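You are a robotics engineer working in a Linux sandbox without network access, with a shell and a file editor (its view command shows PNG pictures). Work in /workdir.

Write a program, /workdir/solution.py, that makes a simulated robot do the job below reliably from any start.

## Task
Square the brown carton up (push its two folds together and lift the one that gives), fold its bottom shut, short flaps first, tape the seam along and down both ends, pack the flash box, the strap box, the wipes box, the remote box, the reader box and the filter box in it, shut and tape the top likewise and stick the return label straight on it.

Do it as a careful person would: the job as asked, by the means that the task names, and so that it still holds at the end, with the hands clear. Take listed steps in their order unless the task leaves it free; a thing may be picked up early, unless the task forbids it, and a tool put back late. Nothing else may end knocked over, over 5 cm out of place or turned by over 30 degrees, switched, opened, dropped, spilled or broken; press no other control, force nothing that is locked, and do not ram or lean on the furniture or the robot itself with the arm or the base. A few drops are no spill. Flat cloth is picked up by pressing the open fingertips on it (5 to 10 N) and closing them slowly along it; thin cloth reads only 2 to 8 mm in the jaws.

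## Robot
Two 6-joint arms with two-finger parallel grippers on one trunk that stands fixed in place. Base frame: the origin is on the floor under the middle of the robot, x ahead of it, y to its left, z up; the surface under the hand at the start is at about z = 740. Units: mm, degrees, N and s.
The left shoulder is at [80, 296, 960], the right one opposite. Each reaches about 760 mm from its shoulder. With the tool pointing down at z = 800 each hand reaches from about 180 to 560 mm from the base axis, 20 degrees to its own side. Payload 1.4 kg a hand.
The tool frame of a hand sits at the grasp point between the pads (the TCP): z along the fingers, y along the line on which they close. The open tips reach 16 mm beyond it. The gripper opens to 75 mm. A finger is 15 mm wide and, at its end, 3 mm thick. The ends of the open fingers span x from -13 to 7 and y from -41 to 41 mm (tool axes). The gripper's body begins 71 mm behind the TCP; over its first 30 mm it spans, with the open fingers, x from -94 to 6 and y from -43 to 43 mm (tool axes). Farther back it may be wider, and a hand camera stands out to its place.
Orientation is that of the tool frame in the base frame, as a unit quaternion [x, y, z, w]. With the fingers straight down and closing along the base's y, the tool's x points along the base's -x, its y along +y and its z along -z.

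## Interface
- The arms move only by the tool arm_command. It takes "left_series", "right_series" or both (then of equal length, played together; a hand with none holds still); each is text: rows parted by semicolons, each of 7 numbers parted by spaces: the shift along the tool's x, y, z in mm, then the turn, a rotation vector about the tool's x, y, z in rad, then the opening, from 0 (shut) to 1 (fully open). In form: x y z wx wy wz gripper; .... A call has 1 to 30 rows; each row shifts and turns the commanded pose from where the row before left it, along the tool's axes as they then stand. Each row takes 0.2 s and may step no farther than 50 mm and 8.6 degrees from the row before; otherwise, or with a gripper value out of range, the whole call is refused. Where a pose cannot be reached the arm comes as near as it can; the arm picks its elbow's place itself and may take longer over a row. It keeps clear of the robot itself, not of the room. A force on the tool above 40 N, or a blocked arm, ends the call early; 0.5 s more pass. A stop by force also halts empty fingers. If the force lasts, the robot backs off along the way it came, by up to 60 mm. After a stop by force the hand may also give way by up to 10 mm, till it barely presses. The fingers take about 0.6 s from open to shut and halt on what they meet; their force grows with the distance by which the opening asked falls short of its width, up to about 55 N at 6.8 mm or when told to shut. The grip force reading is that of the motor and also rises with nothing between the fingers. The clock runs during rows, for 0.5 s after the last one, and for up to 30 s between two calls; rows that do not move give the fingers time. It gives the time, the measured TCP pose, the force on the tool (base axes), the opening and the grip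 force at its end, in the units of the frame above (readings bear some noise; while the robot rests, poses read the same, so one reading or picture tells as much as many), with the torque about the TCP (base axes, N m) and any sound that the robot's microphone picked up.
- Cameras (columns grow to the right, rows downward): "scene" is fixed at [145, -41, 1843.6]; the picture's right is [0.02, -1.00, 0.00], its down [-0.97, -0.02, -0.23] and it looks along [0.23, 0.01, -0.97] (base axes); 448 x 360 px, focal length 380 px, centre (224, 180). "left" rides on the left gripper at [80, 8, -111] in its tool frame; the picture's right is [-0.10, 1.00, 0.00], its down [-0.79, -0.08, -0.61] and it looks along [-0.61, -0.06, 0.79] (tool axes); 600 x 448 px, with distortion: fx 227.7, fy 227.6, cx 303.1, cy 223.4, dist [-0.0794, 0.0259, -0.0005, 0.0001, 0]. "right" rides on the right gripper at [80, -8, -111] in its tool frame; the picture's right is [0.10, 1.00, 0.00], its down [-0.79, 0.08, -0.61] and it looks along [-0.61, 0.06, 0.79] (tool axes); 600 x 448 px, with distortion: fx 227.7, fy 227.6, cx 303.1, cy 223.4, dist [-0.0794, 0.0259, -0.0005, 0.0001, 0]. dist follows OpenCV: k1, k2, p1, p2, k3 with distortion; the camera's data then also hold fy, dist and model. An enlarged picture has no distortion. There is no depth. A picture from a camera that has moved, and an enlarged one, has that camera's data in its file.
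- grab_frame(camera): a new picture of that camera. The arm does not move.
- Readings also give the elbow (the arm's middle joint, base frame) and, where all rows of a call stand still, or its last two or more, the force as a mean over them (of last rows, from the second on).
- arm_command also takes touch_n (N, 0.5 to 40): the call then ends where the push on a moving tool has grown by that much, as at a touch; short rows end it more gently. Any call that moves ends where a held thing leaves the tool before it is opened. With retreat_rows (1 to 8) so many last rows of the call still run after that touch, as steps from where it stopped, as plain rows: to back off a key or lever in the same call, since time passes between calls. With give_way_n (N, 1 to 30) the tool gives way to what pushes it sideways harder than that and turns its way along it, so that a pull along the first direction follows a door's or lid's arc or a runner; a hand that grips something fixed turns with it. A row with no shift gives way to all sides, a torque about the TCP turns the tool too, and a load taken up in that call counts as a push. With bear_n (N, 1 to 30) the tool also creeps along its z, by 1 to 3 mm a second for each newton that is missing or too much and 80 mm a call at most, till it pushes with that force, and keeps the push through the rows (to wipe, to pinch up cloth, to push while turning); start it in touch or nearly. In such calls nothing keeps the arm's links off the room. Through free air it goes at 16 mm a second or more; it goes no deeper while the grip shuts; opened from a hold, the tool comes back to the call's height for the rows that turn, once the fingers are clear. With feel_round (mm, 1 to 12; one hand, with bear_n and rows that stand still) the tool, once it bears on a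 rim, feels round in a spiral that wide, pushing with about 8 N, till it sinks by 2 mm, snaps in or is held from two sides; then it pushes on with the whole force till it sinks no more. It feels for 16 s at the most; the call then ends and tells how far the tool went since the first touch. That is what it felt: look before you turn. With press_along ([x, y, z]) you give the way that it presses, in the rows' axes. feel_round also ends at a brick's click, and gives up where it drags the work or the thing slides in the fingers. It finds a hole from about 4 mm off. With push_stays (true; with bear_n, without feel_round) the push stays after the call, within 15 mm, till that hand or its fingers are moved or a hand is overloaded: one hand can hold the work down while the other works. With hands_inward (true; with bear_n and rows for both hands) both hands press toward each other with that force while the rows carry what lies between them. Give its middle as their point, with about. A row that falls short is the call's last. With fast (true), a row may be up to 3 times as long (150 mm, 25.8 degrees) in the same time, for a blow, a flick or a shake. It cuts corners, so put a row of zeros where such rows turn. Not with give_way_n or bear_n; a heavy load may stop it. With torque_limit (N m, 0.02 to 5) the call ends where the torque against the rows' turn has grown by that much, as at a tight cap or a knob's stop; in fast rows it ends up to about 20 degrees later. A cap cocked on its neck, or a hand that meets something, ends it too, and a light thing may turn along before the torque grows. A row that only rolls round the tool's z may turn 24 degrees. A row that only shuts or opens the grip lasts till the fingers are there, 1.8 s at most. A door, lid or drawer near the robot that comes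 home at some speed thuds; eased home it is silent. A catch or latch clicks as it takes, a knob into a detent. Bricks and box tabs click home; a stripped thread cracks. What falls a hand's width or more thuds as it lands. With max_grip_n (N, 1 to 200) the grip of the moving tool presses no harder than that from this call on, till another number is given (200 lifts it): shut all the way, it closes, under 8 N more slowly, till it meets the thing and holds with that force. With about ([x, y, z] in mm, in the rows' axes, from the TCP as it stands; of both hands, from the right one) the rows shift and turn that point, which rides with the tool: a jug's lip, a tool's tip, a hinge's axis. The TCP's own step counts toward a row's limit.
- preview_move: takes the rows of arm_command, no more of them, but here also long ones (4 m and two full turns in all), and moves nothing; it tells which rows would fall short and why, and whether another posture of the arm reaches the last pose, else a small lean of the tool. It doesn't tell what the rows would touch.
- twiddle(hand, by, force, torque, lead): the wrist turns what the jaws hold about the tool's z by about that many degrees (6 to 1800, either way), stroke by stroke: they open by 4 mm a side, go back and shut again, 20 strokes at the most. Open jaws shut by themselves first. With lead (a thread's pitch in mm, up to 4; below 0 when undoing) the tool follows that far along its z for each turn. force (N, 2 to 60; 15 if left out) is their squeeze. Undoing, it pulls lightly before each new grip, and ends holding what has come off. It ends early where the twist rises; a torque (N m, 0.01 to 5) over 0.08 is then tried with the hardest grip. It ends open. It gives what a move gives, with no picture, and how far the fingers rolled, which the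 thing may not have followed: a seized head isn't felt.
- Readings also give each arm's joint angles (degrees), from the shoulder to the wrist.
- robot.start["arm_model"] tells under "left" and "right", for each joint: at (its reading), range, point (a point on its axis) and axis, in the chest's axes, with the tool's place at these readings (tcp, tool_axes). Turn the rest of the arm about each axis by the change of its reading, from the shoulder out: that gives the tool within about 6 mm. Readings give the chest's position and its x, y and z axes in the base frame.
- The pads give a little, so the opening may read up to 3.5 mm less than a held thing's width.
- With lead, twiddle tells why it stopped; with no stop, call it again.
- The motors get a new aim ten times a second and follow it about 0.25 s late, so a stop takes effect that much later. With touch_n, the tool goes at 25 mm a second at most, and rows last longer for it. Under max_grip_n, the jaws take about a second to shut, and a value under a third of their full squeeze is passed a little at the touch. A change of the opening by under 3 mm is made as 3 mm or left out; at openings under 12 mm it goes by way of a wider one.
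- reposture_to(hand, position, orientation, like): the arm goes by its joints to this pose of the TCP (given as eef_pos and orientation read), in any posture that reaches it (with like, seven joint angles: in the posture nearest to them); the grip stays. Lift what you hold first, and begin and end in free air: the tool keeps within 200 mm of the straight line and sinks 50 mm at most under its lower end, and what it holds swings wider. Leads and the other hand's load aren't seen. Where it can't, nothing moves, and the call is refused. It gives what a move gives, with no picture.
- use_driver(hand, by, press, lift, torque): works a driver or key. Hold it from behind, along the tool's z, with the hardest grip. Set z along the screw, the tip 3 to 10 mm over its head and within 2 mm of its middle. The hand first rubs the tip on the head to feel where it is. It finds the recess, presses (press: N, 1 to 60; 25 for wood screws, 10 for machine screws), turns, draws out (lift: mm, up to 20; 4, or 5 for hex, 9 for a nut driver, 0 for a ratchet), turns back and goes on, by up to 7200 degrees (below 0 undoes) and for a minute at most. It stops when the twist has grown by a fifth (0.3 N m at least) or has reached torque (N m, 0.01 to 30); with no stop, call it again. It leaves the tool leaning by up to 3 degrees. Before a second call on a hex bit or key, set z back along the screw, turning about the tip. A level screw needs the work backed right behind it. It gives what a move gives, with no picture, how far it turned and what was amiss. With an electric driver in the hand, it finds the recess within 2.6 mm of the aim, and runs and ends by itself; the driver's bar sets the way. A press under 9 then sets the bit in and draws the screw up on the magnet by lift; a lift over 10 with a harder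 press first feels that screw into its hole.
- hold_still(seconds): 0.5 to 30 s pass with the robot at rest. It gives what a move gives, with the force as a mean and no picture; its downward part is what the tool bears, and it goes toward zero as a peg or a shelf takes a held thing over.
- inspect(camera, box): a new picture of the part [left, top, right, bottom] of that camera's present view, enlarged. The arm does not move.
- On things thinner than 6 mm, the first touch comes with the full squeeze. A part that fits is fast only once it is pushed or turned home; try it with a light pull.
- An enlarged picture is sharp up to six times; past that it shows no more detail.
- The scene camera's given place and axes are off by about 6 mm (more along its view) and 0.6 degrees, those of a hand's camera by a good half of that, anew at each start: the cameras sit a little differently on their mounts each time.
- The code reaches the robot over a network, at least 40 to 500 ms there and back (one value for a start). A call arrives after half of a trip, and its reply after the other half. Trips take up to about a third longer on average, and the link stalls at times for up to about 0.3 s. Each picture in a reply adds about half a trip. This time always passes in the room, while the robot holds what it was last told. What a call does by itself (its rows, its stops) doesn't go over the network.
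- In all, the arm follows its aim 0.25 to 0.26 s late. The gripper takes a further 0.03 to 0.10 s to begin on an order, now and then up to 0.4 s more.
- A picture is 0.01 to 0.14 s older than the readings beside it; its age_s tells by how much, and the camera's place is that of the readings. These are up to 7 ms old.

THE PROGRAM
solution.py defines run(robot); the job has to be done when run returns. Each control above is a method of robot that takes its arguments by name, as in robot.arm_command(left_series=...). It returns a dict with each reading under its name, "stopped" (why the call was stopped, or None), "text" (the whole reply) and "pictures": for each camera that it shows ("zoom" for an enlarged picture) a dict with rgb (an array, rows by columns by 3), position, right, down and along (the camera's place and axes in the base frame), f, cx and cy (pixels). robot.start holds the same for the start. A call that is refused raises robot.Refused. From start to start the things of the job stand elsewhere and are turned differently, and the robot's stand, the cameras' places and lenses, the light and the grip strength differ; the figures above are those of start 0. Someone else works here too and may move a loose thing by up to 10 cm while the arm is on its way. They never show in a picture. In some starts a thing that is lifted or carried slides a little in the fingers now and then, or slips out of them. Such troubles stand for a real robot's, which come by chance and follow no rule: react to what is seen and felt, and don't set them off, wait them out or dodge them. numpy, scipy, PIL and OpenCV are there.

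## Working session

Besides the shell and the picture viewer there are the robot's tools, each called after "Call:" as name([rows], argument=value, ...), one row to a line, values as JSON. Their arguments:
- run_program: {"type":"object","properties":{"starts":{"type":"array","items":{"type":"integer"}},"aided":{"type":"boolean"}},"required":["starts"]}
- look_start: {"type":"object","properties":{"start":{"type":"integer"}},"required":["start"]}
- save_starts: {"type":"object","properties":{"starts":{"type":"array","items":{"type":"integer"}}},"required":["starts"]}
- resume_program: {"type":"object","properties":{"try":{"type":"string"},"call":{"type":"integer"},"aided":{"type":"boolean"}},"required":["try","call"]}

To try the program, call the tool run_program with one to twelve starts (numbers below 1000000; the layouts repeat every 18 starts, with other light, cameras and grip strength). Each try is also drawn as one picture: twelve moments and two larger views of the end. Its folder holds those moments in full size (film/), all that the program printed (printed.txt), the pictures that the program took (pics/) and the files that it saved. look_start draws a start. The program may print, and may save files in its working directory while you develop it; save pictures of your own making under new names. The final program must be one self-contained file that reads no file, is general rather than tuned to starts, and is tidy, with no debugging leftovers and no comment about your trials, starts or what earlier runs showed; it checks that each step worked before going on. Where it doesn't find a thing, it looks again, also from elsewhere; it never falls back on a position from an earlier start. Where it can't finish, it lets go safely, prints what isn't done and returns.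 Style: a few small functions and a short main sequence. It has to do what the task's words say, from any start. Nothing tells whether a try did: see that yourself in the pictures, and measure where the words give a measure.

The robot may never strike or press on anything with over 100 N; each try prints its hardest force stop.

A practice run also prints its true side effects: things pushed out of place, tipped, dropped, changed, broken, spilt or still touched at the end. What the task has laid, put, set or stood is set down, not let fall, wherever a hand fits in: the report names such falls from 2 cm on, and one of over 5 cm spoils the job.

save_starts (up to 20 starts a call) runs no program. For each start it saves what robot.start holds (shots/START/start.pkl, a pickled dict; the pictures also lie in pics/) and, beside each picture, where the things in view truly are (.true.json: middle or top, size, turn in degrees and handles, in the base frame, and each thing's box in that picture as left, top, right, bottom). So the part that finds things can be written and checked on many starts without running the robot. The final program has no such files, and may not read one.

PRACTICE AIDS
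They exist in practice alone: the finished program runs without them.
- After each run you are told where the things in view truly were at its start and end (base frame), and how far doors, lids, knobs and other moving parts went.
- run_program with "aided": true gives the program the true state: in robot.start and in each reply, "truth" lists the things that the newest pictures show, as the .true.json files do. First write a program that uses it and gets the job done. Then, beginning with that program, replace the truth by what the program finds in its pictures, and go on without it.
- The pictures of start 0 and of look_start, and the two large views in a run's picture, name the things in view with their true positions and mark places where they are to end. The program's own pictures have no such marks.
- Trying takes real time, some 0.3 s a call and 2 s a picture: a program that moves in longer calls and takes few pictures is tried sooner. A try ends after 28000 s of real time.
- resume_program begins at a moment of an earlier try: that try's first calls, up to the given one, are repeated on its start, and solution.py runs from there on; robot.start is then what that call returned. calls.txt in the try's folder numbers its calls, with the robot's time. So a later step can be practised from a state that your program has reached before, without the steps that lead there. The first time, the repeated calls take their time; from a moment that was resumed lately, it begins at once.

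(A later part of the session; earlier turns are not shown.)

View /workdir/pics/m.png

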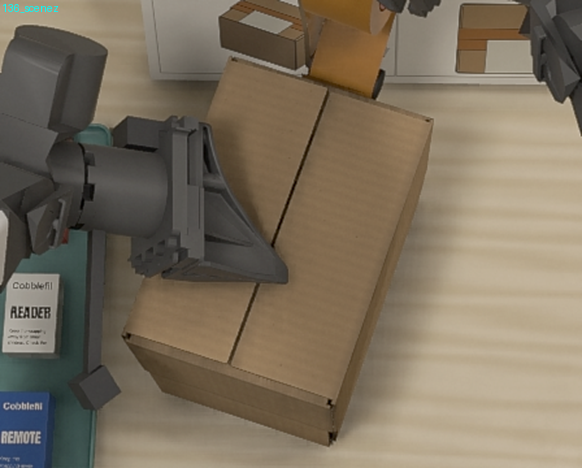

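```bash
cd /workdir; ls; ls runs | tail -5; cat dev/kin.py; cat dev/lib.py
```

```text
dev
pics
runs
shots
solution.py
start0
tools
069_start0
070_start0
071_start0
072_start0
073_start0
import numpy as np
from scipy.spatial.transform import Rotation as Rot
D=np.pi/180
def unit(v):
    v=np.asarray(v,float); return v/np.linalg.norm(v)
def rot(axis,deg):
    return Rot.from_rotvec(unit(axis)*deg*D).as_matrix()
X,Y,Z=np.eye(3)
DOWN=np.diag([-1.,1,-1])
LO=np.array([-148,-88,2,-88,2,-118.]);HI=np.array([173,118,175,88,178,118.])
def base(side): return np.array([60.,300. if side=='left' else -300.,960.])
def fk(side,q,links=False):
    s=1 if side=='left' else -1
    az=-s*q[0]*D
    r=np.array([np.cos(az),np.sin(az),0]); t=np.array([-np.sin(az),np.cos(az),0])
    d=lambda a: r*np.sin(a*D)+Z*np.cos(a*D)
    sh=base(side)+20*r
    el=sh+264*d(q[1])
    a=q[1]+q[2]
    wr=el+245*d(a)+60*d(a-90)
    a+=q[3]
    w=wr+73.9*d(a)
    n=d(a-90)
    R=np.column_stack([-n,t,d(a)])
    R=rot(n*s,q[4]-90)@R
    R=R@rot(Z,-s*q[5])
    p=w+R@np.array([43.9,0,166.4])
    if links: return [sh,el,wr,w,w+R[:,2]*95,p]
    return p,R
def ik(side,p,R):
    """joint angles (deg), unclipped; None when out of reach"""
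    s=1 if side=='left' else -1
    w=p-R@np.array([43.9,0,166.4])-base(side)
    az=np.arctan2(w[1],w[0])
    r=np.array([np.cos(az),np.sin(az),0]); t=np.array([-np.sin(az),np.cos(az),0])
    z=R[:,2]
    a=np.arctan2(z@r,z[2])/D
    if a<-60: a+=360
    d=lambda a: r*np.sin(a*D)+Z*np.cos(a*D)
    q5=90+s*np.arcsin(np.clip(z@t,-1,1))/D
    n=d(a-90)
    R0=rot(n*s,q5-90)@np.column_stack([-n,t,d(a)])
    M=R0.T@R
    q6=-s*np.arctan2(M[1,0],M[0,0])/D
    v=w-73.9*d(a)-20*r
    u,h=v@r,v[2]; L=np.hypot(u,h); F=np.hypot(245,60)
    c=(L*L-264**2-F*F)/(2*264*F)
    if abs(c)>1: return None
    e=np.arccos(c)
    q2=(np.arctan2(u,h)-np.arctan2(F*np.sin(e),264+F*np.cos(e)))/D
    q3=e/D+np.arctan2(60,245)/D
    return np.array([-s*az/D,q2,q3,a-q2-q3,q5,q6])
def margin(side,p,R):
    q=ik(side,p,R)
    if q is None: return -99
    return min((q-LO).min(),(HI-q).min(),q[2]-20)
def six(q7): return np.array([q7[i] for i in (0,1,3,4,5,6)])
import numpy as np, pickle, os, sys, re, glob, copy
from kin import *
np.set_printoptions(precision=1,suppress=True,linewidth=200)
def V(*a): return np.array(a,float)
def frame(z,y=None,x=None):
    z=unit(z)
    if y is not None:
        x=unit(np.cross(y,z))
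    else:
        x=unit(np.asarray(x,float)-z*(z@np.asarray(x,float)))
    return np.column_stack([x,np.cross(z,x),z])
def rv(R): return Rot.from_matrix(R).as_rotvec()
class Bot:
    def __init__(s,robot,cal=None):
        s.cal=cal or dict(scene=np.zeros(6),left=np.zeros(12),right=np.zeros(12)); s.raw={}
        s.r=robot; s.last=dict(robot.start); s.cmd={}; s.grip={}; s.pics=[]; s.logf=open('log.txt','w'); s.truth={}
        s.n=0; s.load={'left':[],'right':[]}; s.push={'left':None,'right':None}; s.mem={}; s.stf=open('state.pk','wb')
        if s.last.get('t',0)>0 and s.restore(): return
        if 'left_eef_pos' not in s.last: s.call('hold_still',seconds=0.5)
        for h in('left','right'):
            s.sync(h); w=s.last[h+'_gripper_width']
            s.grip[h]=0. if s.last[h+'_grip_force']>8 else w/75.
    KEEP='cal raw cmd grip load push mem n truth'.split()
    def snap(s):
        pickle.dump(((s.last['t'],s.last['left_eef_pos'],s.last['right_eef_pos']),{k:getattr(s,k) for k in s.KEEP}),s.stf); s.stf.flush()
    def restore(s):
        key=(s.last['t'],s.last['left_eef_pos'],s.last['right_eef_pos'])
        for f in sorted(glob.glob('/workdir/runs/*/state.pk'),reverse=True):
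            got=None
            with open(f,'rb') as fh:
                try:
                    while 1:
                        k,st=pickle.load(fh)
                        if abs(k[0]-key[0])<.25 and np.abs(np.r_[k[1],k[2]]-np.r_[key[1],key[2]]).max()<1.5 and (not os.path.exists('/workdir/dev/from') or open('/workdir/dev/from').read().strip() in f): got=st
                except EOFError: pass
            if got: s.__dict__.update(got); s.log('resumed from',f,s.n); return True
        raise SystemExit('NO STATE FOUND')
    def hold(s,t=.5,tag='hold',hs=()):
        s.call('hold_still',seconds=t); s.report(tag,hs)
    def anchor(s,h):
        p,R=s.toraw(h,*s.cmd[h]); q=list(s.last[h+'_joint angles'])
        s.call('reposture_to',hand=h,position=[float(v) for v in p],orientation=[float(v) for v in Rot.from_matrix(R).as_quat()],like=q); s.raw[h]=(p,R); s.report('anchor',[h])
    def log(s,*a):
        print(*a,file=s.logf,flush=True)
    def call(s,name,**k):
        r=getattr(s.r,name)(**k); s.n+=1
        if 't' in r: s.last=r
        if 'truth' in r:
            for t in r['truth']: s.truth[t['name']]=t
        return r
    def read(s,h): return np.array(s.last[h+'_eef_pos']),Rot.from_quat(s.last[h+'_orientation']).as_matrix()
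    def pose(s,h):
        p,R=s.read(h); p0,R0=fk(h,s.q(h)); p1,R1=truefk(s.cal,h,s.q(h))
        return p+p1-p0,R1@R0.T@R
    def sync(s,h): s.cmd[h]=s.pose(h); s.raw[h]=s.read(h)
    def toraw(s,h,p,R,push=None):
        q=ik(h,p-s.cal.get('shift',0),R)
        if q is None:
            raise RuntimeError(f'OUT OF REACH {h} {p}')
        tq=sum((torques(h,q,at,-Z*w) for w,at in s.load[h]),np.zeros(6))
        if push is not None: tq-=torques(h,q,push[1],push[0])
        q=q-s.cal[h][6:]-sag(h,q)-tq/KP/D
        if ((q<LO+1).any() or (q>HI-1).any()) and getattr(s,'clipn',-1)!=s.n: s.log('CLIPPED',h,q); s.clipn=s.n
        return fk(h,np.clip(q,LO+1,HI-1))
    def q(s,h): return six(s.last[h+'_joint angles'])
    def F(s,h): return np.array(s.last[h+'_wrist_force'])
    def width(s,h): return s.last[h+'_gripper_width']
    def report(s,tag,hs):
        s.snap()
        for h in hs:
            p,R=s.pose(h)
            extra={k:v for k,v in s.last.items() if not k.startswith(('left','right','chest')) and k not in('t','text','stopped','pictures','truth') and not k.startswith('stop')}
            s.log(f"#{s.n} t={s.last['t']} {tag} {h[0]} tip{p+R@TIP} e{p-s.cmd[h][0]} r{rv(R@s.cmd[h][1].T)/D} F{s.F(h)} w{s.width(h)} q{np.round(s.q(h)).astype(int)}",(s.last['stopped'] or '').replace('stopped in ','').split('; the commanded pose now lies on the row')[0].replace('the force on the tool changed by as much as was asked','TOUCH').split(' (the readings are')[0],extra or '')
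    def play(s,paths,tag='',**opt):
        """paths: hand -> list of (p,R,g), one per row"""
        paths=s.finer(paths); n=max(len(v) for v in paths.values())
        for i in range(0,n,30):
            k={}; seen={h:[(s.raw[h],s.cmd[h])] for h in paths}
            for h,path in paths.items():
                p0,R0=s.raw[h]; rows=[]
                for j in range(i,min(n,i+30)):
                    pt,Rt,g,*pu=path[min(j,len(path)-1)]; s.push[h]=pu[0] if pu else None; p,R=s.toraw(h,pt,Rt,s.push[h]); seen[h].append(((p,R),(pt,Rt)))
                    rows.append(' '.join('%.3f'%v for v in R0.T@(p-p0))+' '+' '.join('%.5f'%v for v in rv(R0.T@R))+' %.3f'%g)
                    p0,R0=p,R
                s.cmd[h]=(pt,Rt); s.raw[h]=(p0,R0); s.grip[h]=g; k[h+'_series']=';'.join(rows)
            idle={h:s.read(h) for h in s.cmd if h not in paths}
            r=s.call('arm_command',**k,**opt)
            if r['stopped']:
                s.raw.update(idle)
                m=re.search(r'in row (\d+)',r['stopped'])
                for h in paths:
                    if m and "row's line" in r['stopped']:
                        n1=int(m[1]); (a,ta),(c,tc)=seen[h][n1-1:n1+1]; d=c[0]-a[0]; u=(s.read(h)[0]-a[0])@d/max(d@d,1e-6)
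                        s.raw[h]=(a[0]+u*d,c[1]); s.cmd[h]=(ta[0]+u*(tc[0]-ta[0]),tc[1])
                    else: s.sync(h)
            short=[h for h in paths if any(k.startswith(h+' hand out of reach') for k in r)]
            for h in short:
                s.log('SHORT',h,[v for k,v in r.items() if k.startswith(h+' hand out of reach')])
                if not r['stopped']: s.anchor(h)
            s.report(tag,paths)
            if r['stopped']: return r['stopped']
    def finer(s,paths):
        n=max(len(v) for v in paths.values()); out={h:[] for h in paths}
        last={h:(*s.cmd[h],s.grip[h],s.push[h] or (V(0,0,0),TIP)) for h in paths}; raw=dict(s.raw)
        for j in range(n):
            new={}; m=1
            for h,path in paths.items():
                p,R,g,*pu=path[min(j,len(path)-1)]; u=pu[0] if pu else (V(0,0,0),last[h][3][1]); new[h]=(p,R,g,u); r=s.toraw(h,p,R,u)
                m=max(m,np.linalg.norm(r[0]-raw[h][0])/46,np.linalg.norm(rv(raw[h][1].T@r[1]))/D/8); raw[h]=r
            m=int(np.ceil(m))
            for h in paths:
                (p0,R0,_,u0),(p,R,g,u)=last[h],new[h]
                out[h]+=[(p0+(p-p0)*k/m,R0@Rot.from_rotvec(rv(R0.T@R)*k/m).as_matrix(),g,(u0[0]+(u[0]-u0[0])*k/m,u[1])) for k in range(1,m+1)]
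            last=new
        return out
    def line(s,h,way,step=30,turn=7):
        p0,R0=s.cmd[h]; g0=s.grip[h]; out=[]; u0=s.push[h]
        for w in way:
            p,R,g,u=(list(w)+[None]*3)[:4]
            p=p0 if p is None else np.asarray(p,float); R=R0 if R is None else R; g=g0 if g is None else g
            r=rv(R0.T@R); F0=u0[0] if u0 else V(0,0,0); F1=u[0] if u else V(0,0,0); at=(u or u0 or (0,TIP))[1]
            n=int(max(1,np.ceil(np.linalg.norm(p-p0)/step),np.ceil(np.linalg.norm(r)/D/turn+np.linalg.norm(F1-F0)/3)))
            out+=[(p0+(p-p0)*k/n,R0@Rot.from_rotvec(r*k/n).as_matrix(),g,(F0+(F1-F0)*k/n,at)) for k in range(1,n+1)]
            p0,R0,g0,u0=p,R,g,u
        return out
    def go(s,h,*way,step=30,turn=7,tag='',**opt): return s.play({h:s.line(h,way,step,turn)},tag,**opt)
    def move(s,h,p=None,R=None,g=None,step=30,turn=7,tag='',**opt):
        return s.play({h:s.line(h,[(p,R,g)],step,turn)},tag,**opt)
    def by(s,h,d,**k): return s.move(h,s.cmd[h][0]+np.asarray(d,float),**k)
    def both(s,l,r,step=30,turn=7,tag='',**opt):
        """l and r: equally many way points, reached together"""
        out={'left':[],'right':[]}; keep=copy.deepcopy((s.cmd,s.grip,s.push))
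        for pair in zip(l,r):
            segs={h:s.line(h,[w],step,turn) for h,w in zip(out,pair)}; n=max(len(v) for v in segs.values())
            for h,w in zip(out,pair):
                f=len(segs[h])/n*1.0001
                seg=segs[h] if len(segs[h])==n else s.even(h,segs[h][-1],n)
                out[h]+=seg; s.cmd[h]=seg[-1][:2]; s.grip[h]=seg[-1][2]; s.push[h]=seg[-1][3]
        s.cmd,s.grip,s.push=keep
        return s.play(out,tag,**opt)
    def even(s,h,w,n):
        p0,R0=s.cmd[h]; p,R,g,(F1,at)=w; r=rv(R0.T@R); F0=s.push[h][0] if s.push[h] else V(0,0,0)
        return [(p0+(p-p0)*k/n,R0@Rot.from_rotvec(r*k/n).as_matrix(),g,(F0+(F1-F0)*k/n,at)) for k in range(1,n+1)]
    def jline(s,h,p,R,g=None):
        q0=ik(h,*s.cmd[h]); q1=ik(h,np.asarray(p,float),R)
        if margin(h,np.asarray(p,float),R)<0: s.log('UNREACHABLE',h,p,q1)
        n=int(np.abs(q1-q0).max()/5)+2
        return s.line(h,[(*fk(h,q0+(q1-q0)*k/n),g) for k in range(1,n+1)],45,8)
    def jmove(s,h,p,R,g=None,tag='j'): return s.play({h:s.jline(h,p,R,g)},tag)
    def grab(s,cam):
        pic=s.call('grab_frame',camera=cam)['pictures'][cam]; return s.keep(cam,pic)
    def zoom(s,cam,box):
        pic=s.call('inspect',camera=cam,box=[int(v) for v in box])['pictures']['zoom']; return s.keep(cam+'z',pic)
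    def keep(s,cam,pic):
        h=None if cam.startswith('scene') else cam.rstrip('z')
        pic=dict(pic,cam=cam,hand=h,q=h and s.q(h),n=s.n,state={k:v for k,v in s.last.items() if k not in('pictures','text','truth')},truth=dict(s.truth),poses={a:s.pose(a) for a in s.cmd})
        out=dict(fixed(s.cal,pic),raw={k:pic[k] for k in('position','right','down','along')})
        pickle.dump(out,open(f'p{s.n:03d}_{cam}.pkl','wb')); return out
    def view(s,p,r=200):
        c=s.r.start['pictures']['scene'] if 'scene' in s.r.start.get('pictures',{}) else getattr(s,'scene',None)
        if c is None: c=s.scene=s.grab('scene')
        u,v=project(c,p); d=r*c['f']/np.linalg.norm(p-c['position'])
        return s.zoom('scene',[max(0,u-d*1.24),max(0,v-d),min(448,u+d*1.24),min(360,v+d)])
def project(c,P):
    d=np.asarray(P,float)-c['position']; z=d@c['along']; x=d@c['right']/z; y=d@c['down']/z
    if 'dist' in c:
        k1,k2,p1,p2,k3=c['dist']; r=x*x+y*y; f=1+k1*r+k2*r*r+k3*r**3
        x,y=x*f+2*p1*x*y+p2*(r+2*x*x),y*f+p1*(r+2*y*y)+2*p2*x*y
    return np.stack([c['cx']+c['f']*x,c['cy']+c.get('fy',c['f'])*y],-1)
def ray(c,uv):
    uv=np.asarray(uv,float); x=(uv[...,0]-c['cx'])/c['f']; y=(uv[...,1]-c['cy'])/c.get('fy',c['f'])
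    if 'dist' in c:
        k1,k2,p1,p2,k3=c['dist']; x0,y0=x,y
        for _ in range(12):
            r=x*x+y*y; f=1+k1*r+k2*r*r+k3*r**3
            x,y=(x0-2*p1*x*y-p2*(r+2*x*x))/f,(y0-p1*(r+2*y*y)-2*p2*x*y)/f
    return x[...,None]*c['right']+y[...,None]*c['down']+c['along']
def onz(c,uv,z):
    d=ray(c,uv); return c['position']+d*((z-c['position'][2])/d[...,2])[...,None]
def sag(h,q):
    """how far (deg) the joints give under the arm's own weight"""
    sh,el,wr,w,m,_=fk(h,q,True); s=1 if h=='left' else -1
    t=np.cross(Z,unit((sh-base(h)))); n=np.cross(t,unit(w-wr))*-1
    loads=[(1.4,(sh+el)/2),(1.,(el+wr)/2),(.45,(wr+w)/2),(.4,.6*w+.4*m),(.7,m)]
    tq=lambda at,axis,k: sum(np.cross(p-at,-Z*kg*9.81e-3)@axis for kg,p in loads[k:])
    return V(0,.035*tq(sh,t,0),0,.3*tq(wr,t,2),.3*tq(w,n*s,3),0)
def truefk(cal,h,q):
    p,R=fk(h,q+cal[h][6:]+sag(h,q)); return p+cal.get('shift',0),R
def camfix(cal,c):
    """true place of a picture's camera and the turn that corrects its axes"""
    h=c['hand']
    if not h: return c['position']+cal['scene'][:3]+cal.get('shift',0),Rot.from_rotvec(cal['scene'][3:]*D).as_matrix()
    p0,R0=fk(h,c['q']); p1,R1=truefk(cal,h,c['q'])
    return p1+R1@(R0.T@(c['position']-p0)+cal[h][:3]),R1@Rot.from_rotvec(cal[h][3:6]*D).as_matrix()@R0.T
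def fixed(cal,c):
    p,R=camfix(cal,c); return dict(c,position=p,right=R@c['right'],down=R@c['down'],along=R@c['along'])

def cal3():
    c=pickle.load(open('/workdir/dev/cal3.pkl','rb')); c['shift']=V(-1,0,6); return c

KP=V(80,80,80,10,10,10)
def torques(h,q,at,F):
    """joint torques (N m) of the force F (base axes) on the tool's point at"""
    p,R=fk(h,q); out=[]
    for e in np.eye(6):
        p1,R1=fk(h,q+e*.01); out.append((p1-p+(R1-R)@at)@F/(.01*D)/1000)
    return np.array(out)
TIP=V(-2,0,17)
def tip(p,R,g=None,F=None,at=TIP):
    """way point that puts the tool's point at on p, pushing with F"""
    return (np.asarray(p,float)-R@at,R,g)+(((np.asarray(F,float),at),) if F is not None else ())
def carton(b,cam='scene'):
    b.truth={k:v for k,v in b.truth.items() if 'carton' not in k}; b.grab(cam); T=b.truth
    c=T.get('brown carton',{})
    b.log('   CARTON',c.get('centre'),c.get('yaw'),c.get('tilt'),' '.join(''.join(w[0] for w in k.split()[2:])+'=%.0f'%v['now'] for k,v in sorted(T.items()) if 'now' in v))
def calof(n): return pickle.load(open(f'/workdir/dev/cal{n}.pkl','rb'))
def lean(side,fwd=0,yaw=0):
    """tool down, its top leaning to the left by side and its tip forward by fwd"""
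    return rot(Z,yaw)@rot(X,-side)@rot(Y,-fwd)@DOWN
def tipat(b,h,at=TIP):
    p,R=b.pose(h); return p+R@at
def tipzoom(b,h,r=50):
    return b.zoom(h,[303-r*1.33,205-r,303+r*1.33,205+r])
def zoomat(b,h,P,r=40):
    p,R=b.pose(h); s=1 if h=='left' else -1
    c=dict(position=p+R@V(80,8*s,-111),right=R@unit(V(-.1*s,1,0)),down=R@unit(V(-.79,-.08*s,-.61)),along=R@unit(V(-.61,-.06*s,.79)),f=227.7,cx=303,cy=223,dist=[-0.0794,0.0259,0,0,0])
    u,v=project(c,P); u=np.clip(u,r*1.33,600-r*1.33); v=np.clip(v,r,448-r)
    return b.zoom(h,[u-r*1.33,v-r,u+r*1.33,v+r])
def wall(b):
    T=b.truth
    for n,f in(('left',lambda a:a),('right',lambda a:a),('back',lambda a:180-a)):
        if f'brown carton {n} wall' in T: return f(T[f'brown carton {n} wall']['now'])
    return 0

def preview(b,h,poses):
    p0,R0=b.raw[h]; rows=[]
    for p,R in poses:
        rows.append(' '.join('%.3f'%v for v in R0.T@(p-p0))+' '+' '.join('%.5f'%v for v in rv(R0.T@R))+' %.3f'%b.grip[h]); p0,R0=p,R
    return b.call('preview_move',**{h+'_series':';'.join(rows)})

ROLLER=V(238.5,-33.5,0)
def gunaxes(az,al,roll=0):
    F=rot(Z,az)@X; f=F*np.cos(al*D)-Z*np.sin(al*D); u=F*np.sin(al*D)+Z*np.cos(al*D)
    return rot(F,roll)@np.column_stack([f,u,np.cross(f,u)])
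def gunway(b,P,G,F=None,g=0):
    """way point that puts the roller's middle at P with gun axes G"""
    at,M=b.mem['gun']; return tip(P,G@M.T,g,F,at)
def gunnow(b):
    at,M=b.mem['gun']; p,R=b.pose('right'); return p+R@at,R@M
def gun(b,cam='scene'):
    b.truth.pop('red tape gun',None); b.grab(cam); t=b.truth.get('red tape gun',{})
    P,G=gunnow(b) if 'gun' in b.mem else (V(0,0,0),np.eye(3))
    b.log('   GUN',t.get('centre'),t.get('yaw'),t.get('tilt'),t.get('handles'),'| mine',P+G@(V(94,17,0)-ROLLER),P-G@ROLLER,'roller',P,'al %.0f'%(np.arctan2(-G[2,0],G[2,1])/D),[k for k in b.truth if 'tape' in k and k!='red tape gun'])
def aim(h,C,P,up=Z):
    """tool pose that puts the hand's camera at C looking at P"""
    s=1 if h=='left' else -1
    M=np.column_stack([unit(V(-.1*s,1,0)),unit(V(-.79,-.08*s,-.61)),unit(V(-.61,-.06*s,.79))])
    z=unit(P-C); x=unit(np.cross(z,up)); A=np.column_stack([x,np.cross(z,x),z]); R=Rot.from_matrix(A@M.T).as_matrix()
    return C-R@V(80,8*s,-111),R
def lookpose(h,P,d,dist=260,zmin=800,keep=130):
    """a reachable pose whose camera sees P from about the direction d, the fingers off to the side"""
    rng=np.random.default_rng(0); best=(9e9,None); s=1 if h=='left' else -1
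    for _ in range(6000):
        q=rng.uniform(LO+8,HI-8); q[0]=rng.uniform(-40,80); q[1]=rng.uniform(-20,80); q[2]=rng.uniform(30,160)
        p,R=fk(h,q); C=p+R@V(80,8*s,-111); v=R.T@unit(P-C)
        if min(p[2],C[2]-30)<zmin or min(p[0],C[0])<230 or np.linalg.norm(p-P)<keep or v@unit(V(-.3,0,.95))<.8 or v[0]<-.5: continue
        c=np.linalg.norm(C-P-unit(d)*dist)
        if c<best[0]: best=(c,(p,R))
    return best[1]
def peek(b,h,P,d,r=60,**k):
    b.jmove(h,*lookpose(h,P,d,**k),1); b.hold(.5); return zoomat(b,h,P,r)
def parts(b):
    carton(b); b.log('     ',' '.join(''.join(w[0] for w in k.split()[2:])+str(V(*v['centre'])) for k,v in b.truth.items() if k.endswith('wall')))
```

```bash
cd /workdir; cat dev/steps.py; cat dev/exp.py; cat solution.py
```

```text
from calib import *
def square(b,o,yaw=0):
    M=rot(Z,yaw); at=lambda x,y,z: V(*o[:2],0)+M@V(x,y,z)
    L=M@lean(42,10); R=M@lean(-42,28); low=V(-2,-19,17); g=35/75
    lt=lambda y,z,F=(0,0,0): tip(at(-32,y,z),L,0,M@V(*F))
    rt=lambda y,z,F=(0,0,0),R=R: tip(at(-32,y,z),R,g,M@V(*F),low)
    b.play({'left':b.jline('left',*lt(118,830)[:2],0),'right':b.jline('right',*rt(-272,830)[:2],g)})
    b.both([lt(118,760)],[rt(-272,760)])
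    b.go('right',rt(-272,735),touch_n=4); zr=tipat(b,'right',low)[2]
    b.go('right',rt(-272,zr+7))
    b.go('left',lt(118,735),touch_n=4); zl=tipat(b,'left')[2]
    b.go('left',lt(117,zl,(0,0,-2)))
    b.go('right',rt(-257,zr+7,(0,3,0)),step=5); parts(b)
    def arc(th): return -110-150*np.cos(th*D),zr+2+150*np.sin(th*D)
    for th,F in((5,15),(10,15),(16,12),(30,6),(60,4),(88,3)):
        y,z=arc(th)
        b.both([lt(116,zl,(0,-F,-3))],[rt(y+3,z,(0,F,0))],step=6); parts(b)
    b.mem['sq']=(o,yaw,zr)
def over(b):
    o,yaw,zr=b.mem['sq']; M=rot(Z,yaw); at=lambda x,y,z: V(*o[:2],0)+M@V(x,y,z); g=35/75
    def rt(th,F,r=143): return tip(at(-25,-108-r*np.cos(th*D),744+r*np.sin(th*D)),M@lean(-42+max(0,th-90)*.5,20),g,M@V(*F))
    b.go('right',rt(92,(0,2.5,-8)),step=5); parts(b)
    b.go('left',tip(at(-32,145,775),M@lean(42,10),0),tip(at(-32,300,900),lean(30,10),0),step=15); parts(b)
    for th,F in((110,(0,1,-7)),(128,(0,0,-4)),(146,(0,0,-3)),(120,(0,0,-2)),(90,(0,0,0))):
        b.go('right',rt(th,F),step=8); parts(b)
    b.go('right',rt(85,(0,0,0),190),step=8); parts(b)
H=('left','right'); S={'left':1,'right':-1}
def clamp(h,c,yaw,a,out=0,F=0,side=48,half=111.5):
    s=S[h]; M=rot(Z,yaw)
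    return tip(c+M@V(0,s*(half+out),0),M@rot(Y,-a)@rot(X,-s*side)@DOWN,0,M@V(0,-s*F,0),V(-2,-3*s,16))
def carry(b,way,step=15,**k):
    b.both(*[[clamp(h,*w,**k) for w in way] for h in H],step=step)
def reach(b,c,yaw,a,up=90,**k):
    b.play({h:b.jline(h,*clamp(h,c+Z*up,yaw,a,35,**k)[:3]) for h in H})
    carry(b,[(c,yaw,a,20)],**k); carry(b,[(c,yaw,a,0,0),(c,yaw,a,0,5)],step=5,**k)
def leave(b,c,yaw,a,up=90,**k):
    carry(b,[(c,yaw,a,0,0),(c,yaw,a,25,0)],step=5,**k); carry(b,[(c+Z*up,yaw,a,35,0)],**k)
def shortflaps(b,c,yaw,zh,fwd=20):
    M=rot(Z,yaw)
    def w(h,be,r=62,lift=0):
        s=S[h]; d=V(0,-s*np.sin(be*D),np.cos(be*D)); n=V(0,s*np.cos(be*D),np.sin(be*D))
        side=np.interp(be,(0,80,150),(45,30,18)); f=np.interp(be,(0,60,150),(fwd,8,3))
        return tip(V(*c[:2],zh)+M@(V(0,s*110,0)+d*r+n*(1.5+lift)),M@rot(Y,-f)@rot(X,-s*side)@DOWN@rot(Z,90*s),0,M@(-n*(2 if be>10 and not lift else 0)))
    b.log([[int(margin(h,*w(h,be)[:2])) for be in(0,30,60,90,150)] for h in H])
    b.play({h:b.jline(h,*w(h,0,lift=30)[:3]) for h in H})
    for bs in((0,20,40),(60,75,90),(105,120,135),(150,)):
        b.both(*[[w(h,be) for be in bs] for h in H],step=10); carton(b)
    b.both(*[[w(h,be,lift=1) for be in(130,110,90)]+[w(h,90,lift=120)] for h in H],step=10); carton(b)
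def hug(h,c,yaw,a,out=0,F=0,side=27,half=111.5):
    s=S[h]; M=rot(Z,yaw)
    return tip(c+M@V(0,s*(half+out),0),M@rot(Y,-a)@rot(X,-s*side)@DOWN,0,M@V(0,-s*F,0),V(-2,-4*s,14))
def hugs(b,way,step=15,tag='',**k):
    b.both(*[[hug(h,*w,**k) for w in way] for h in H],step=step,tag=tag)
def hugon(b,c,yaw,a,up=70,F=9,**k):
    b.play({h:b.jline(h,*hug(h,c+Z*up,yaw,a,35,**k)[:3]) for h in H})
    hugs(b,[(c,yaw,a,20)],**k); hugs(b,[(c,yaw,a,0,0),(c,yaw,a,0,F)],step=5,**k)
def hugoff(b,c,yaw,a,up=70,a1=None,**k):
    hugs(b,[(c,yaw,a,0,0),(c,yaw,a,25,0)],step=5,**k); hugs(b,[(c+Z*up,yaw,a if a1 is None else a1,35,0)],**k)
def quarter(b,c,yaw,end,yaw1,far,a0=60,F=9):
    """turn by 90 deg, the near end up; far: how far the far lower edge lies beyond the grip"""
    hugon(b,c,yaw,a0,F=F); carton(b); low=c[2]-740
    for ts in((0,),(15,30),(45,60),(75,90)):
        way=[]
        for t in ts:
            p=c+(V(*end,0)-c)*t/90; p[2]=740+low*np.cos(t*D)+far*np.sin(t*D)+16
            way.append((p,yaw+(yaw1-yaw)*t/90,a0-t,0,F))
        hugs(b,way); parts(b)
    p=V(*end,740+far-2); hugs(b,[(p,yaw1,a0-90,0,F)],step=4); carton(b)
    hugoff(b,p,yaw1,a0-90,60,0); parts(b)
def cpose(b):
    T=b.truth; l,r=[V(*T[f'brown carton {h} wall']['centre']) for h in H]
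    return (l+r)/2,np.arctan2(r[0]-l[0],l[1]-r[1])/D
def shift(b,c,yaw,c1,yaw1,a=15,F=7):
    hugon(b,c,yaw,a,F=F); hugs(b,[(c+Z*14,yaw,a,0,F),(c1+Z*14,yaw1,a,0,F),(c1-Z*3,yaw1,a,0,F)],step=10); hugoff(b,c1,yaw1,a,110,25)
def caz(b):
    c,yaw=cpose(b); return V(*c[:2],0),yaw-90
def swivel(b,c,az,c1,az1,z,fwd=40):
    """drag the carton by its far long flap"""
    w=lambda c,az,up,g: (c+rot(Z,az)@V(0,74,z+up),rot(Z,az)@lean(0,fwd),g)
    b.jmove('left',*w(c,az,45,.6)); b.go('left',w(c,az,0,.6),step=10); b.go('left',w(c,az,0,0))
    b.go('left',*[w(c+(c1-c)*k/8,az+(az1-az)*k/8,3,0) for k in range(9)],w(c1,az1,0,0),step=10,turn=4)
    b.go('left',w(c1,az1,0,.6)); b.go('left',w(c1,az1,50,.6))
def gunspot(b):
    t=b.truth['red tape gun']; G=rot(Z,t['yaw']); return V(*t['centre'])-G@V(94,17,0),t['yaw']
def gunpick(b,o,yaw,phi,flip,gf):
    G=rot(Z,yaw); R=G@lean(0,phi)@rot(Z,flip); p=o+G@V(gf,0,0); p[2]=767
    b.log('pick margin',margin('right',p,R),margin('right',p+Z*90,R))
    b.jmove('right',p+Z*90,R,.8); b.go('right',(p,R,.8),step=12); b.hold(.5); b.go('right',(p,R,0))
    o=V(*o[:2],769); b.mem['gun']=(R.T@(o+G@ROLLER-p),R.T@G); b.load['right']=[(4.6,R.T@(o+G@V(60,10,4)-p))]
def gunlie(b,o,yaw,up): return gunway(b,V(*o[:2],769+up)+rot(Z,yaw)@ROLLER,rot(Z,yaw))
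def gundrop(b,o,yaw):
    b.go('right',gunlie(b,o,yaw,4),step=8); b.load['right']=[]; b.go('right',gunlie(b,o,yaw,0))
    b.go('right',(None,None,.8)); b.by('right',Z*90,step=15); del b.mem['gun']
def flapway(h,c,az,zh,be,s,r=60,lift=0,F=2,over=0):
    k=S[h]; M=rot(Z,az); d=V(0,-k*np.sin(be*D),np.cos(be*D)); n=V(0,k*np.cos(be*D),np.sin(be*D))
    return tip(V(*c[:2],zh)+M@(V(s,k*(74-over),0)+d*r+n*(1.5+lift)),M@rot(Z,30 if k>0 else -5)@rot(X,-k*55)@DOWN,0,M@(-n*F),V(-2,-3*k,16))
def longflaps(b,c,az,zh):
    ss={'left':-25,'right':15}
    b.log([[int(margin(h,*flapway(h,c,az,zh,be,ss[h])[:2])) for be in(0,30,60,90)] for h in H])
    b.play({h:b.jline(h,*flapway(h,c,az,zh,0,ss[h],r=100,lift=35,F=0)[:3]) for h in H})
    b.both(*[[flapway(h,c,az,zh,0,ss[h],lift=20,F=0)] for h in H],step=15)
    for bs in((0,15,30),(45,60),(75,90)):
        b.both(*[[flapway(h,c,az,zh,be,ss[h],F=min(4.5,be/14)) for be in bs] for h in H],step=8); parts(b)
def caz(b):
    t=b.truth['brown carton inside']; return V(*t['top'][:2],0),(t['yaw']+135)%180-135
def longflaps(b,c,az,zh):
    sw=lambda h,be: -15-S[h]*np.interp(be,(55,80),(0,18))
    b.play({h:b.jline(h,*flapway(h,c,az,zh,0,-15,r=100,lift=35,F=0)[:3]) for h in H})
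    b.both(*[[flapway(h,c,az,zh,0,-15,r=66,lift=l,F=0) for l in(20,2)] for h in H],step=10)
    for bs in((0,8,15),(22,30),(45,60),(75,90)):
        b.both(*[[flapway(h,c,az,zh,be,sw(h,be),r=63,F=5.5) for be in bs] for h in H],step=8); parts(b)
def flaps(b,tag=''):
    b.truth={k:v for k,v in b.truth.items() if 'carton' not in k}; b.grab('scene'); b.grab('left'); b.grab('right')
    b.log('>>',tag,b.last['t'],' '.join(''.join(w[0] for w in k.split()[2:])+'=%.1f'%v['now'] for k,v in sorted(b.truth.items()) if 'now' in v),b.truth.get('brown carton inside'),[v for k,v in b.truth.items() if 'tape' in k and k!='red tape gun'])
def shortflaps(b,c,yaw,zh,deep=138,fwd=20):
    M=rot(Z,yaw)
    def w(h,be,r=62,lift=0):
        s=S[h]; d=V(0,-s*np.sin(be*D),np.cos(be*D)); n=V(0,s*np.cos(be*D),np.sin(be*D))
        side=np.interp(be,(0,80,150,170),(45,30,18,8)); f=np.interp(be,(0,60,150),(fwd,8,3))
        return tip(V(*c[:2],zh)+M@(V(0,s*110,0)+d*r+n*(1.5+lift)),M@rot(Y,-f)@rot(X,-s*side)@DOWN@rot(Z,90*s),0,M@(-n*(3 if be>5 and not lift else 0)))
    b.play({h:b.jline(h,*w(h,0,lift=30)[:3]) for h in H})
    b.both(*[[w(h,x) for x in np.linspace(0,deep,12)] for h in H],step=10); b.hold(9); flaps(b)
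    b.log([np.arctan2(110-S[h]*(M.T@(tipat(b,h)-c))[1],tipat(b,h)[2]-zh)/D for h in H])
    b.both(*[[w(h,be,lift=2) for be in(125,105,85)]+[w(h,90,lift=120)] for h in H],step=10); flaps(b)
def home(b,hs=H): b.play({h:b.jline(h,*fk(h,V(-20,0,110,60,90,0)),0) for h in hs})
def pin(b,s,y,F,up=0,Fy=0,Fs=0):
    c,az=b.mem['c']; M=rot(Z,az)
    return tip(V(*c[:2],b.mem['top']+up)+M@V(s,y,0),M@rot(Z,22)@rot(X,-59)@DOWN,0,M@V(Fs,Fy,-F),V(-2,-3,16))
def gw(b,s,z,al,F=(0,0),y=0):
    c,az=b.mem['c']; M=rot(Z,az)
    return gunway(b,V(*c[:2],b.mem['top']+z)+M@V(s,y,0),gunaxes(az,al),M@V(F[0],0,F[1]))
def gunrel(b,tag=''):
    c,az=b.mem['c']; M=rot(Z,az); P,G=gunnow(b); G=M.T@G
    b.log('   roller',tag,M.T@(P-V(*c[:2],b.mem['top'])),'al %.1f'%(np.arctan2(-G[2,0],G[2,1])/D),'n',G[:,2]/D,'F',M.T@b.F('right'))
def sidelook(b,P,C,r=70):
    """left camera near C (carton frame) sees P, the hand staying left of the seam"""
    c,az=b.mem['c']; M=rot(Z,az); o=V(*c[:2],b.mem['top']); P=o+M@V(*P); C0=o+M@V(*C); h='left'
    rng=np.random.default_rng(0); best=(9e9,None); q0=b.q(h)
    for _ in range(9000):
        q=rng.uniform(LO+8,HI-8); q[0]=rng.uniform(-30,45); q[1]=rng.uniform(0,70); q[2]=rng.uniform(30,150)
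        p,R=fk(h,q); C=p+R@V(80,8,-111); v=R.T@unit(P-C)
        if min(p[2],C[2]-30)<850 or min(p[0],C[0])<230 or min((M.T@(a-o))[1] for a in(p,C,p+R@V(-90,0,-90)))<115 or v@unit(V(-.2,0,.95))<.75 or v[0]<-.45 or max(p[0],C[0])>650: continue
        k=np.linalg.norm(C-C0)
        if k<best[0]: best=(k,(p,R))
    b.log('look',best[0]); b.jmove(h,*best[1],0); b.hold(.5); return zoomat(b,h,P,r)
def endlooks(b):
    c,az=b.mem['c']; M=rot(Z,az); o=V(*c[:2],b.mem['top']); b.view(o,170)
    P=o+M@V(110,0,-25); h='left'; rng=np.random.default_rng(0); best=(9e9,None)
    for _ in range(14000):
        q=rng.uniform(LO+8,HI-8); q[0]=rng.uniform(-10,45); q[1]=rng.uniform(30,90); q[2]=rng.uniform(25,100)
        p,R=fk(h,q); C=p+R@V(80,8,-111); v=R.T@unit(P-C); pts=np.array([p+R@TIP,C,p+R@V(-90,0,-90)]); loc=(pts-o)@M
        if pts[:,2].min()<850 or ((loc[:,1]<115)&(loc[:,2]<40)).any() or v@unit(V(-.4,0,.9))<.75 or v[0]<-.85 or (v[0]>-.65 and abs(v[1])<.45) or (pts[:,0]>590+(pts[:,2]-740)*.45).any(): continue
        k=-unit(C-P)@M[:,0]
        if k<best[0]: best=(k,(p,R))
    b.log('look',best[0]); b.jmove(h,*best[1],0); b.hold(.5); return zoomat(b,h,P,70)
from steps import *
def run(robot):
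    b=Bot(robot); c,az=b.mem['c']
    at,M=b.mem['gun']; b.mem['gun']=(at+M@V(0,0,18),M)
    def g(*ws):
        for w in ws: b.go('right',gw(b,*w),step=5); gunrel(b)
    g((140,-52,82),(121.5,-52,82)); b.both([pin(b,-40,-14,12,Fs=5)],[gw(b,121.5,-52,82,(-9,0))],step=5); gunrel(b); flaps(b)
    g((121.5,-30,82,(-9,0)),(121.5,-8,82,(-9,0))); b.both([pin(b,-40,-14,12)],[gw(b,123,-8,82)],step=5); flaps(b); b.view(c+Z*900,170)
    b.mem['c']=c,az=caz(b)
    b.go('right',gw(b,124,16,80),gw(b,100,18,76),step=6); g((100,11.5,76,(0,-7)),(60,11.5,68,(0,-7)),(30,11.5,58,(0,-7))); flaps(b)
import sys, traceback; sys.path.insert(0,'/workdir/dev')
import exp
def run(robot):
    try: exp.run(robot)
    except Exception: open('log.txt','a').write(traceback.format_exc()[-700:])
```

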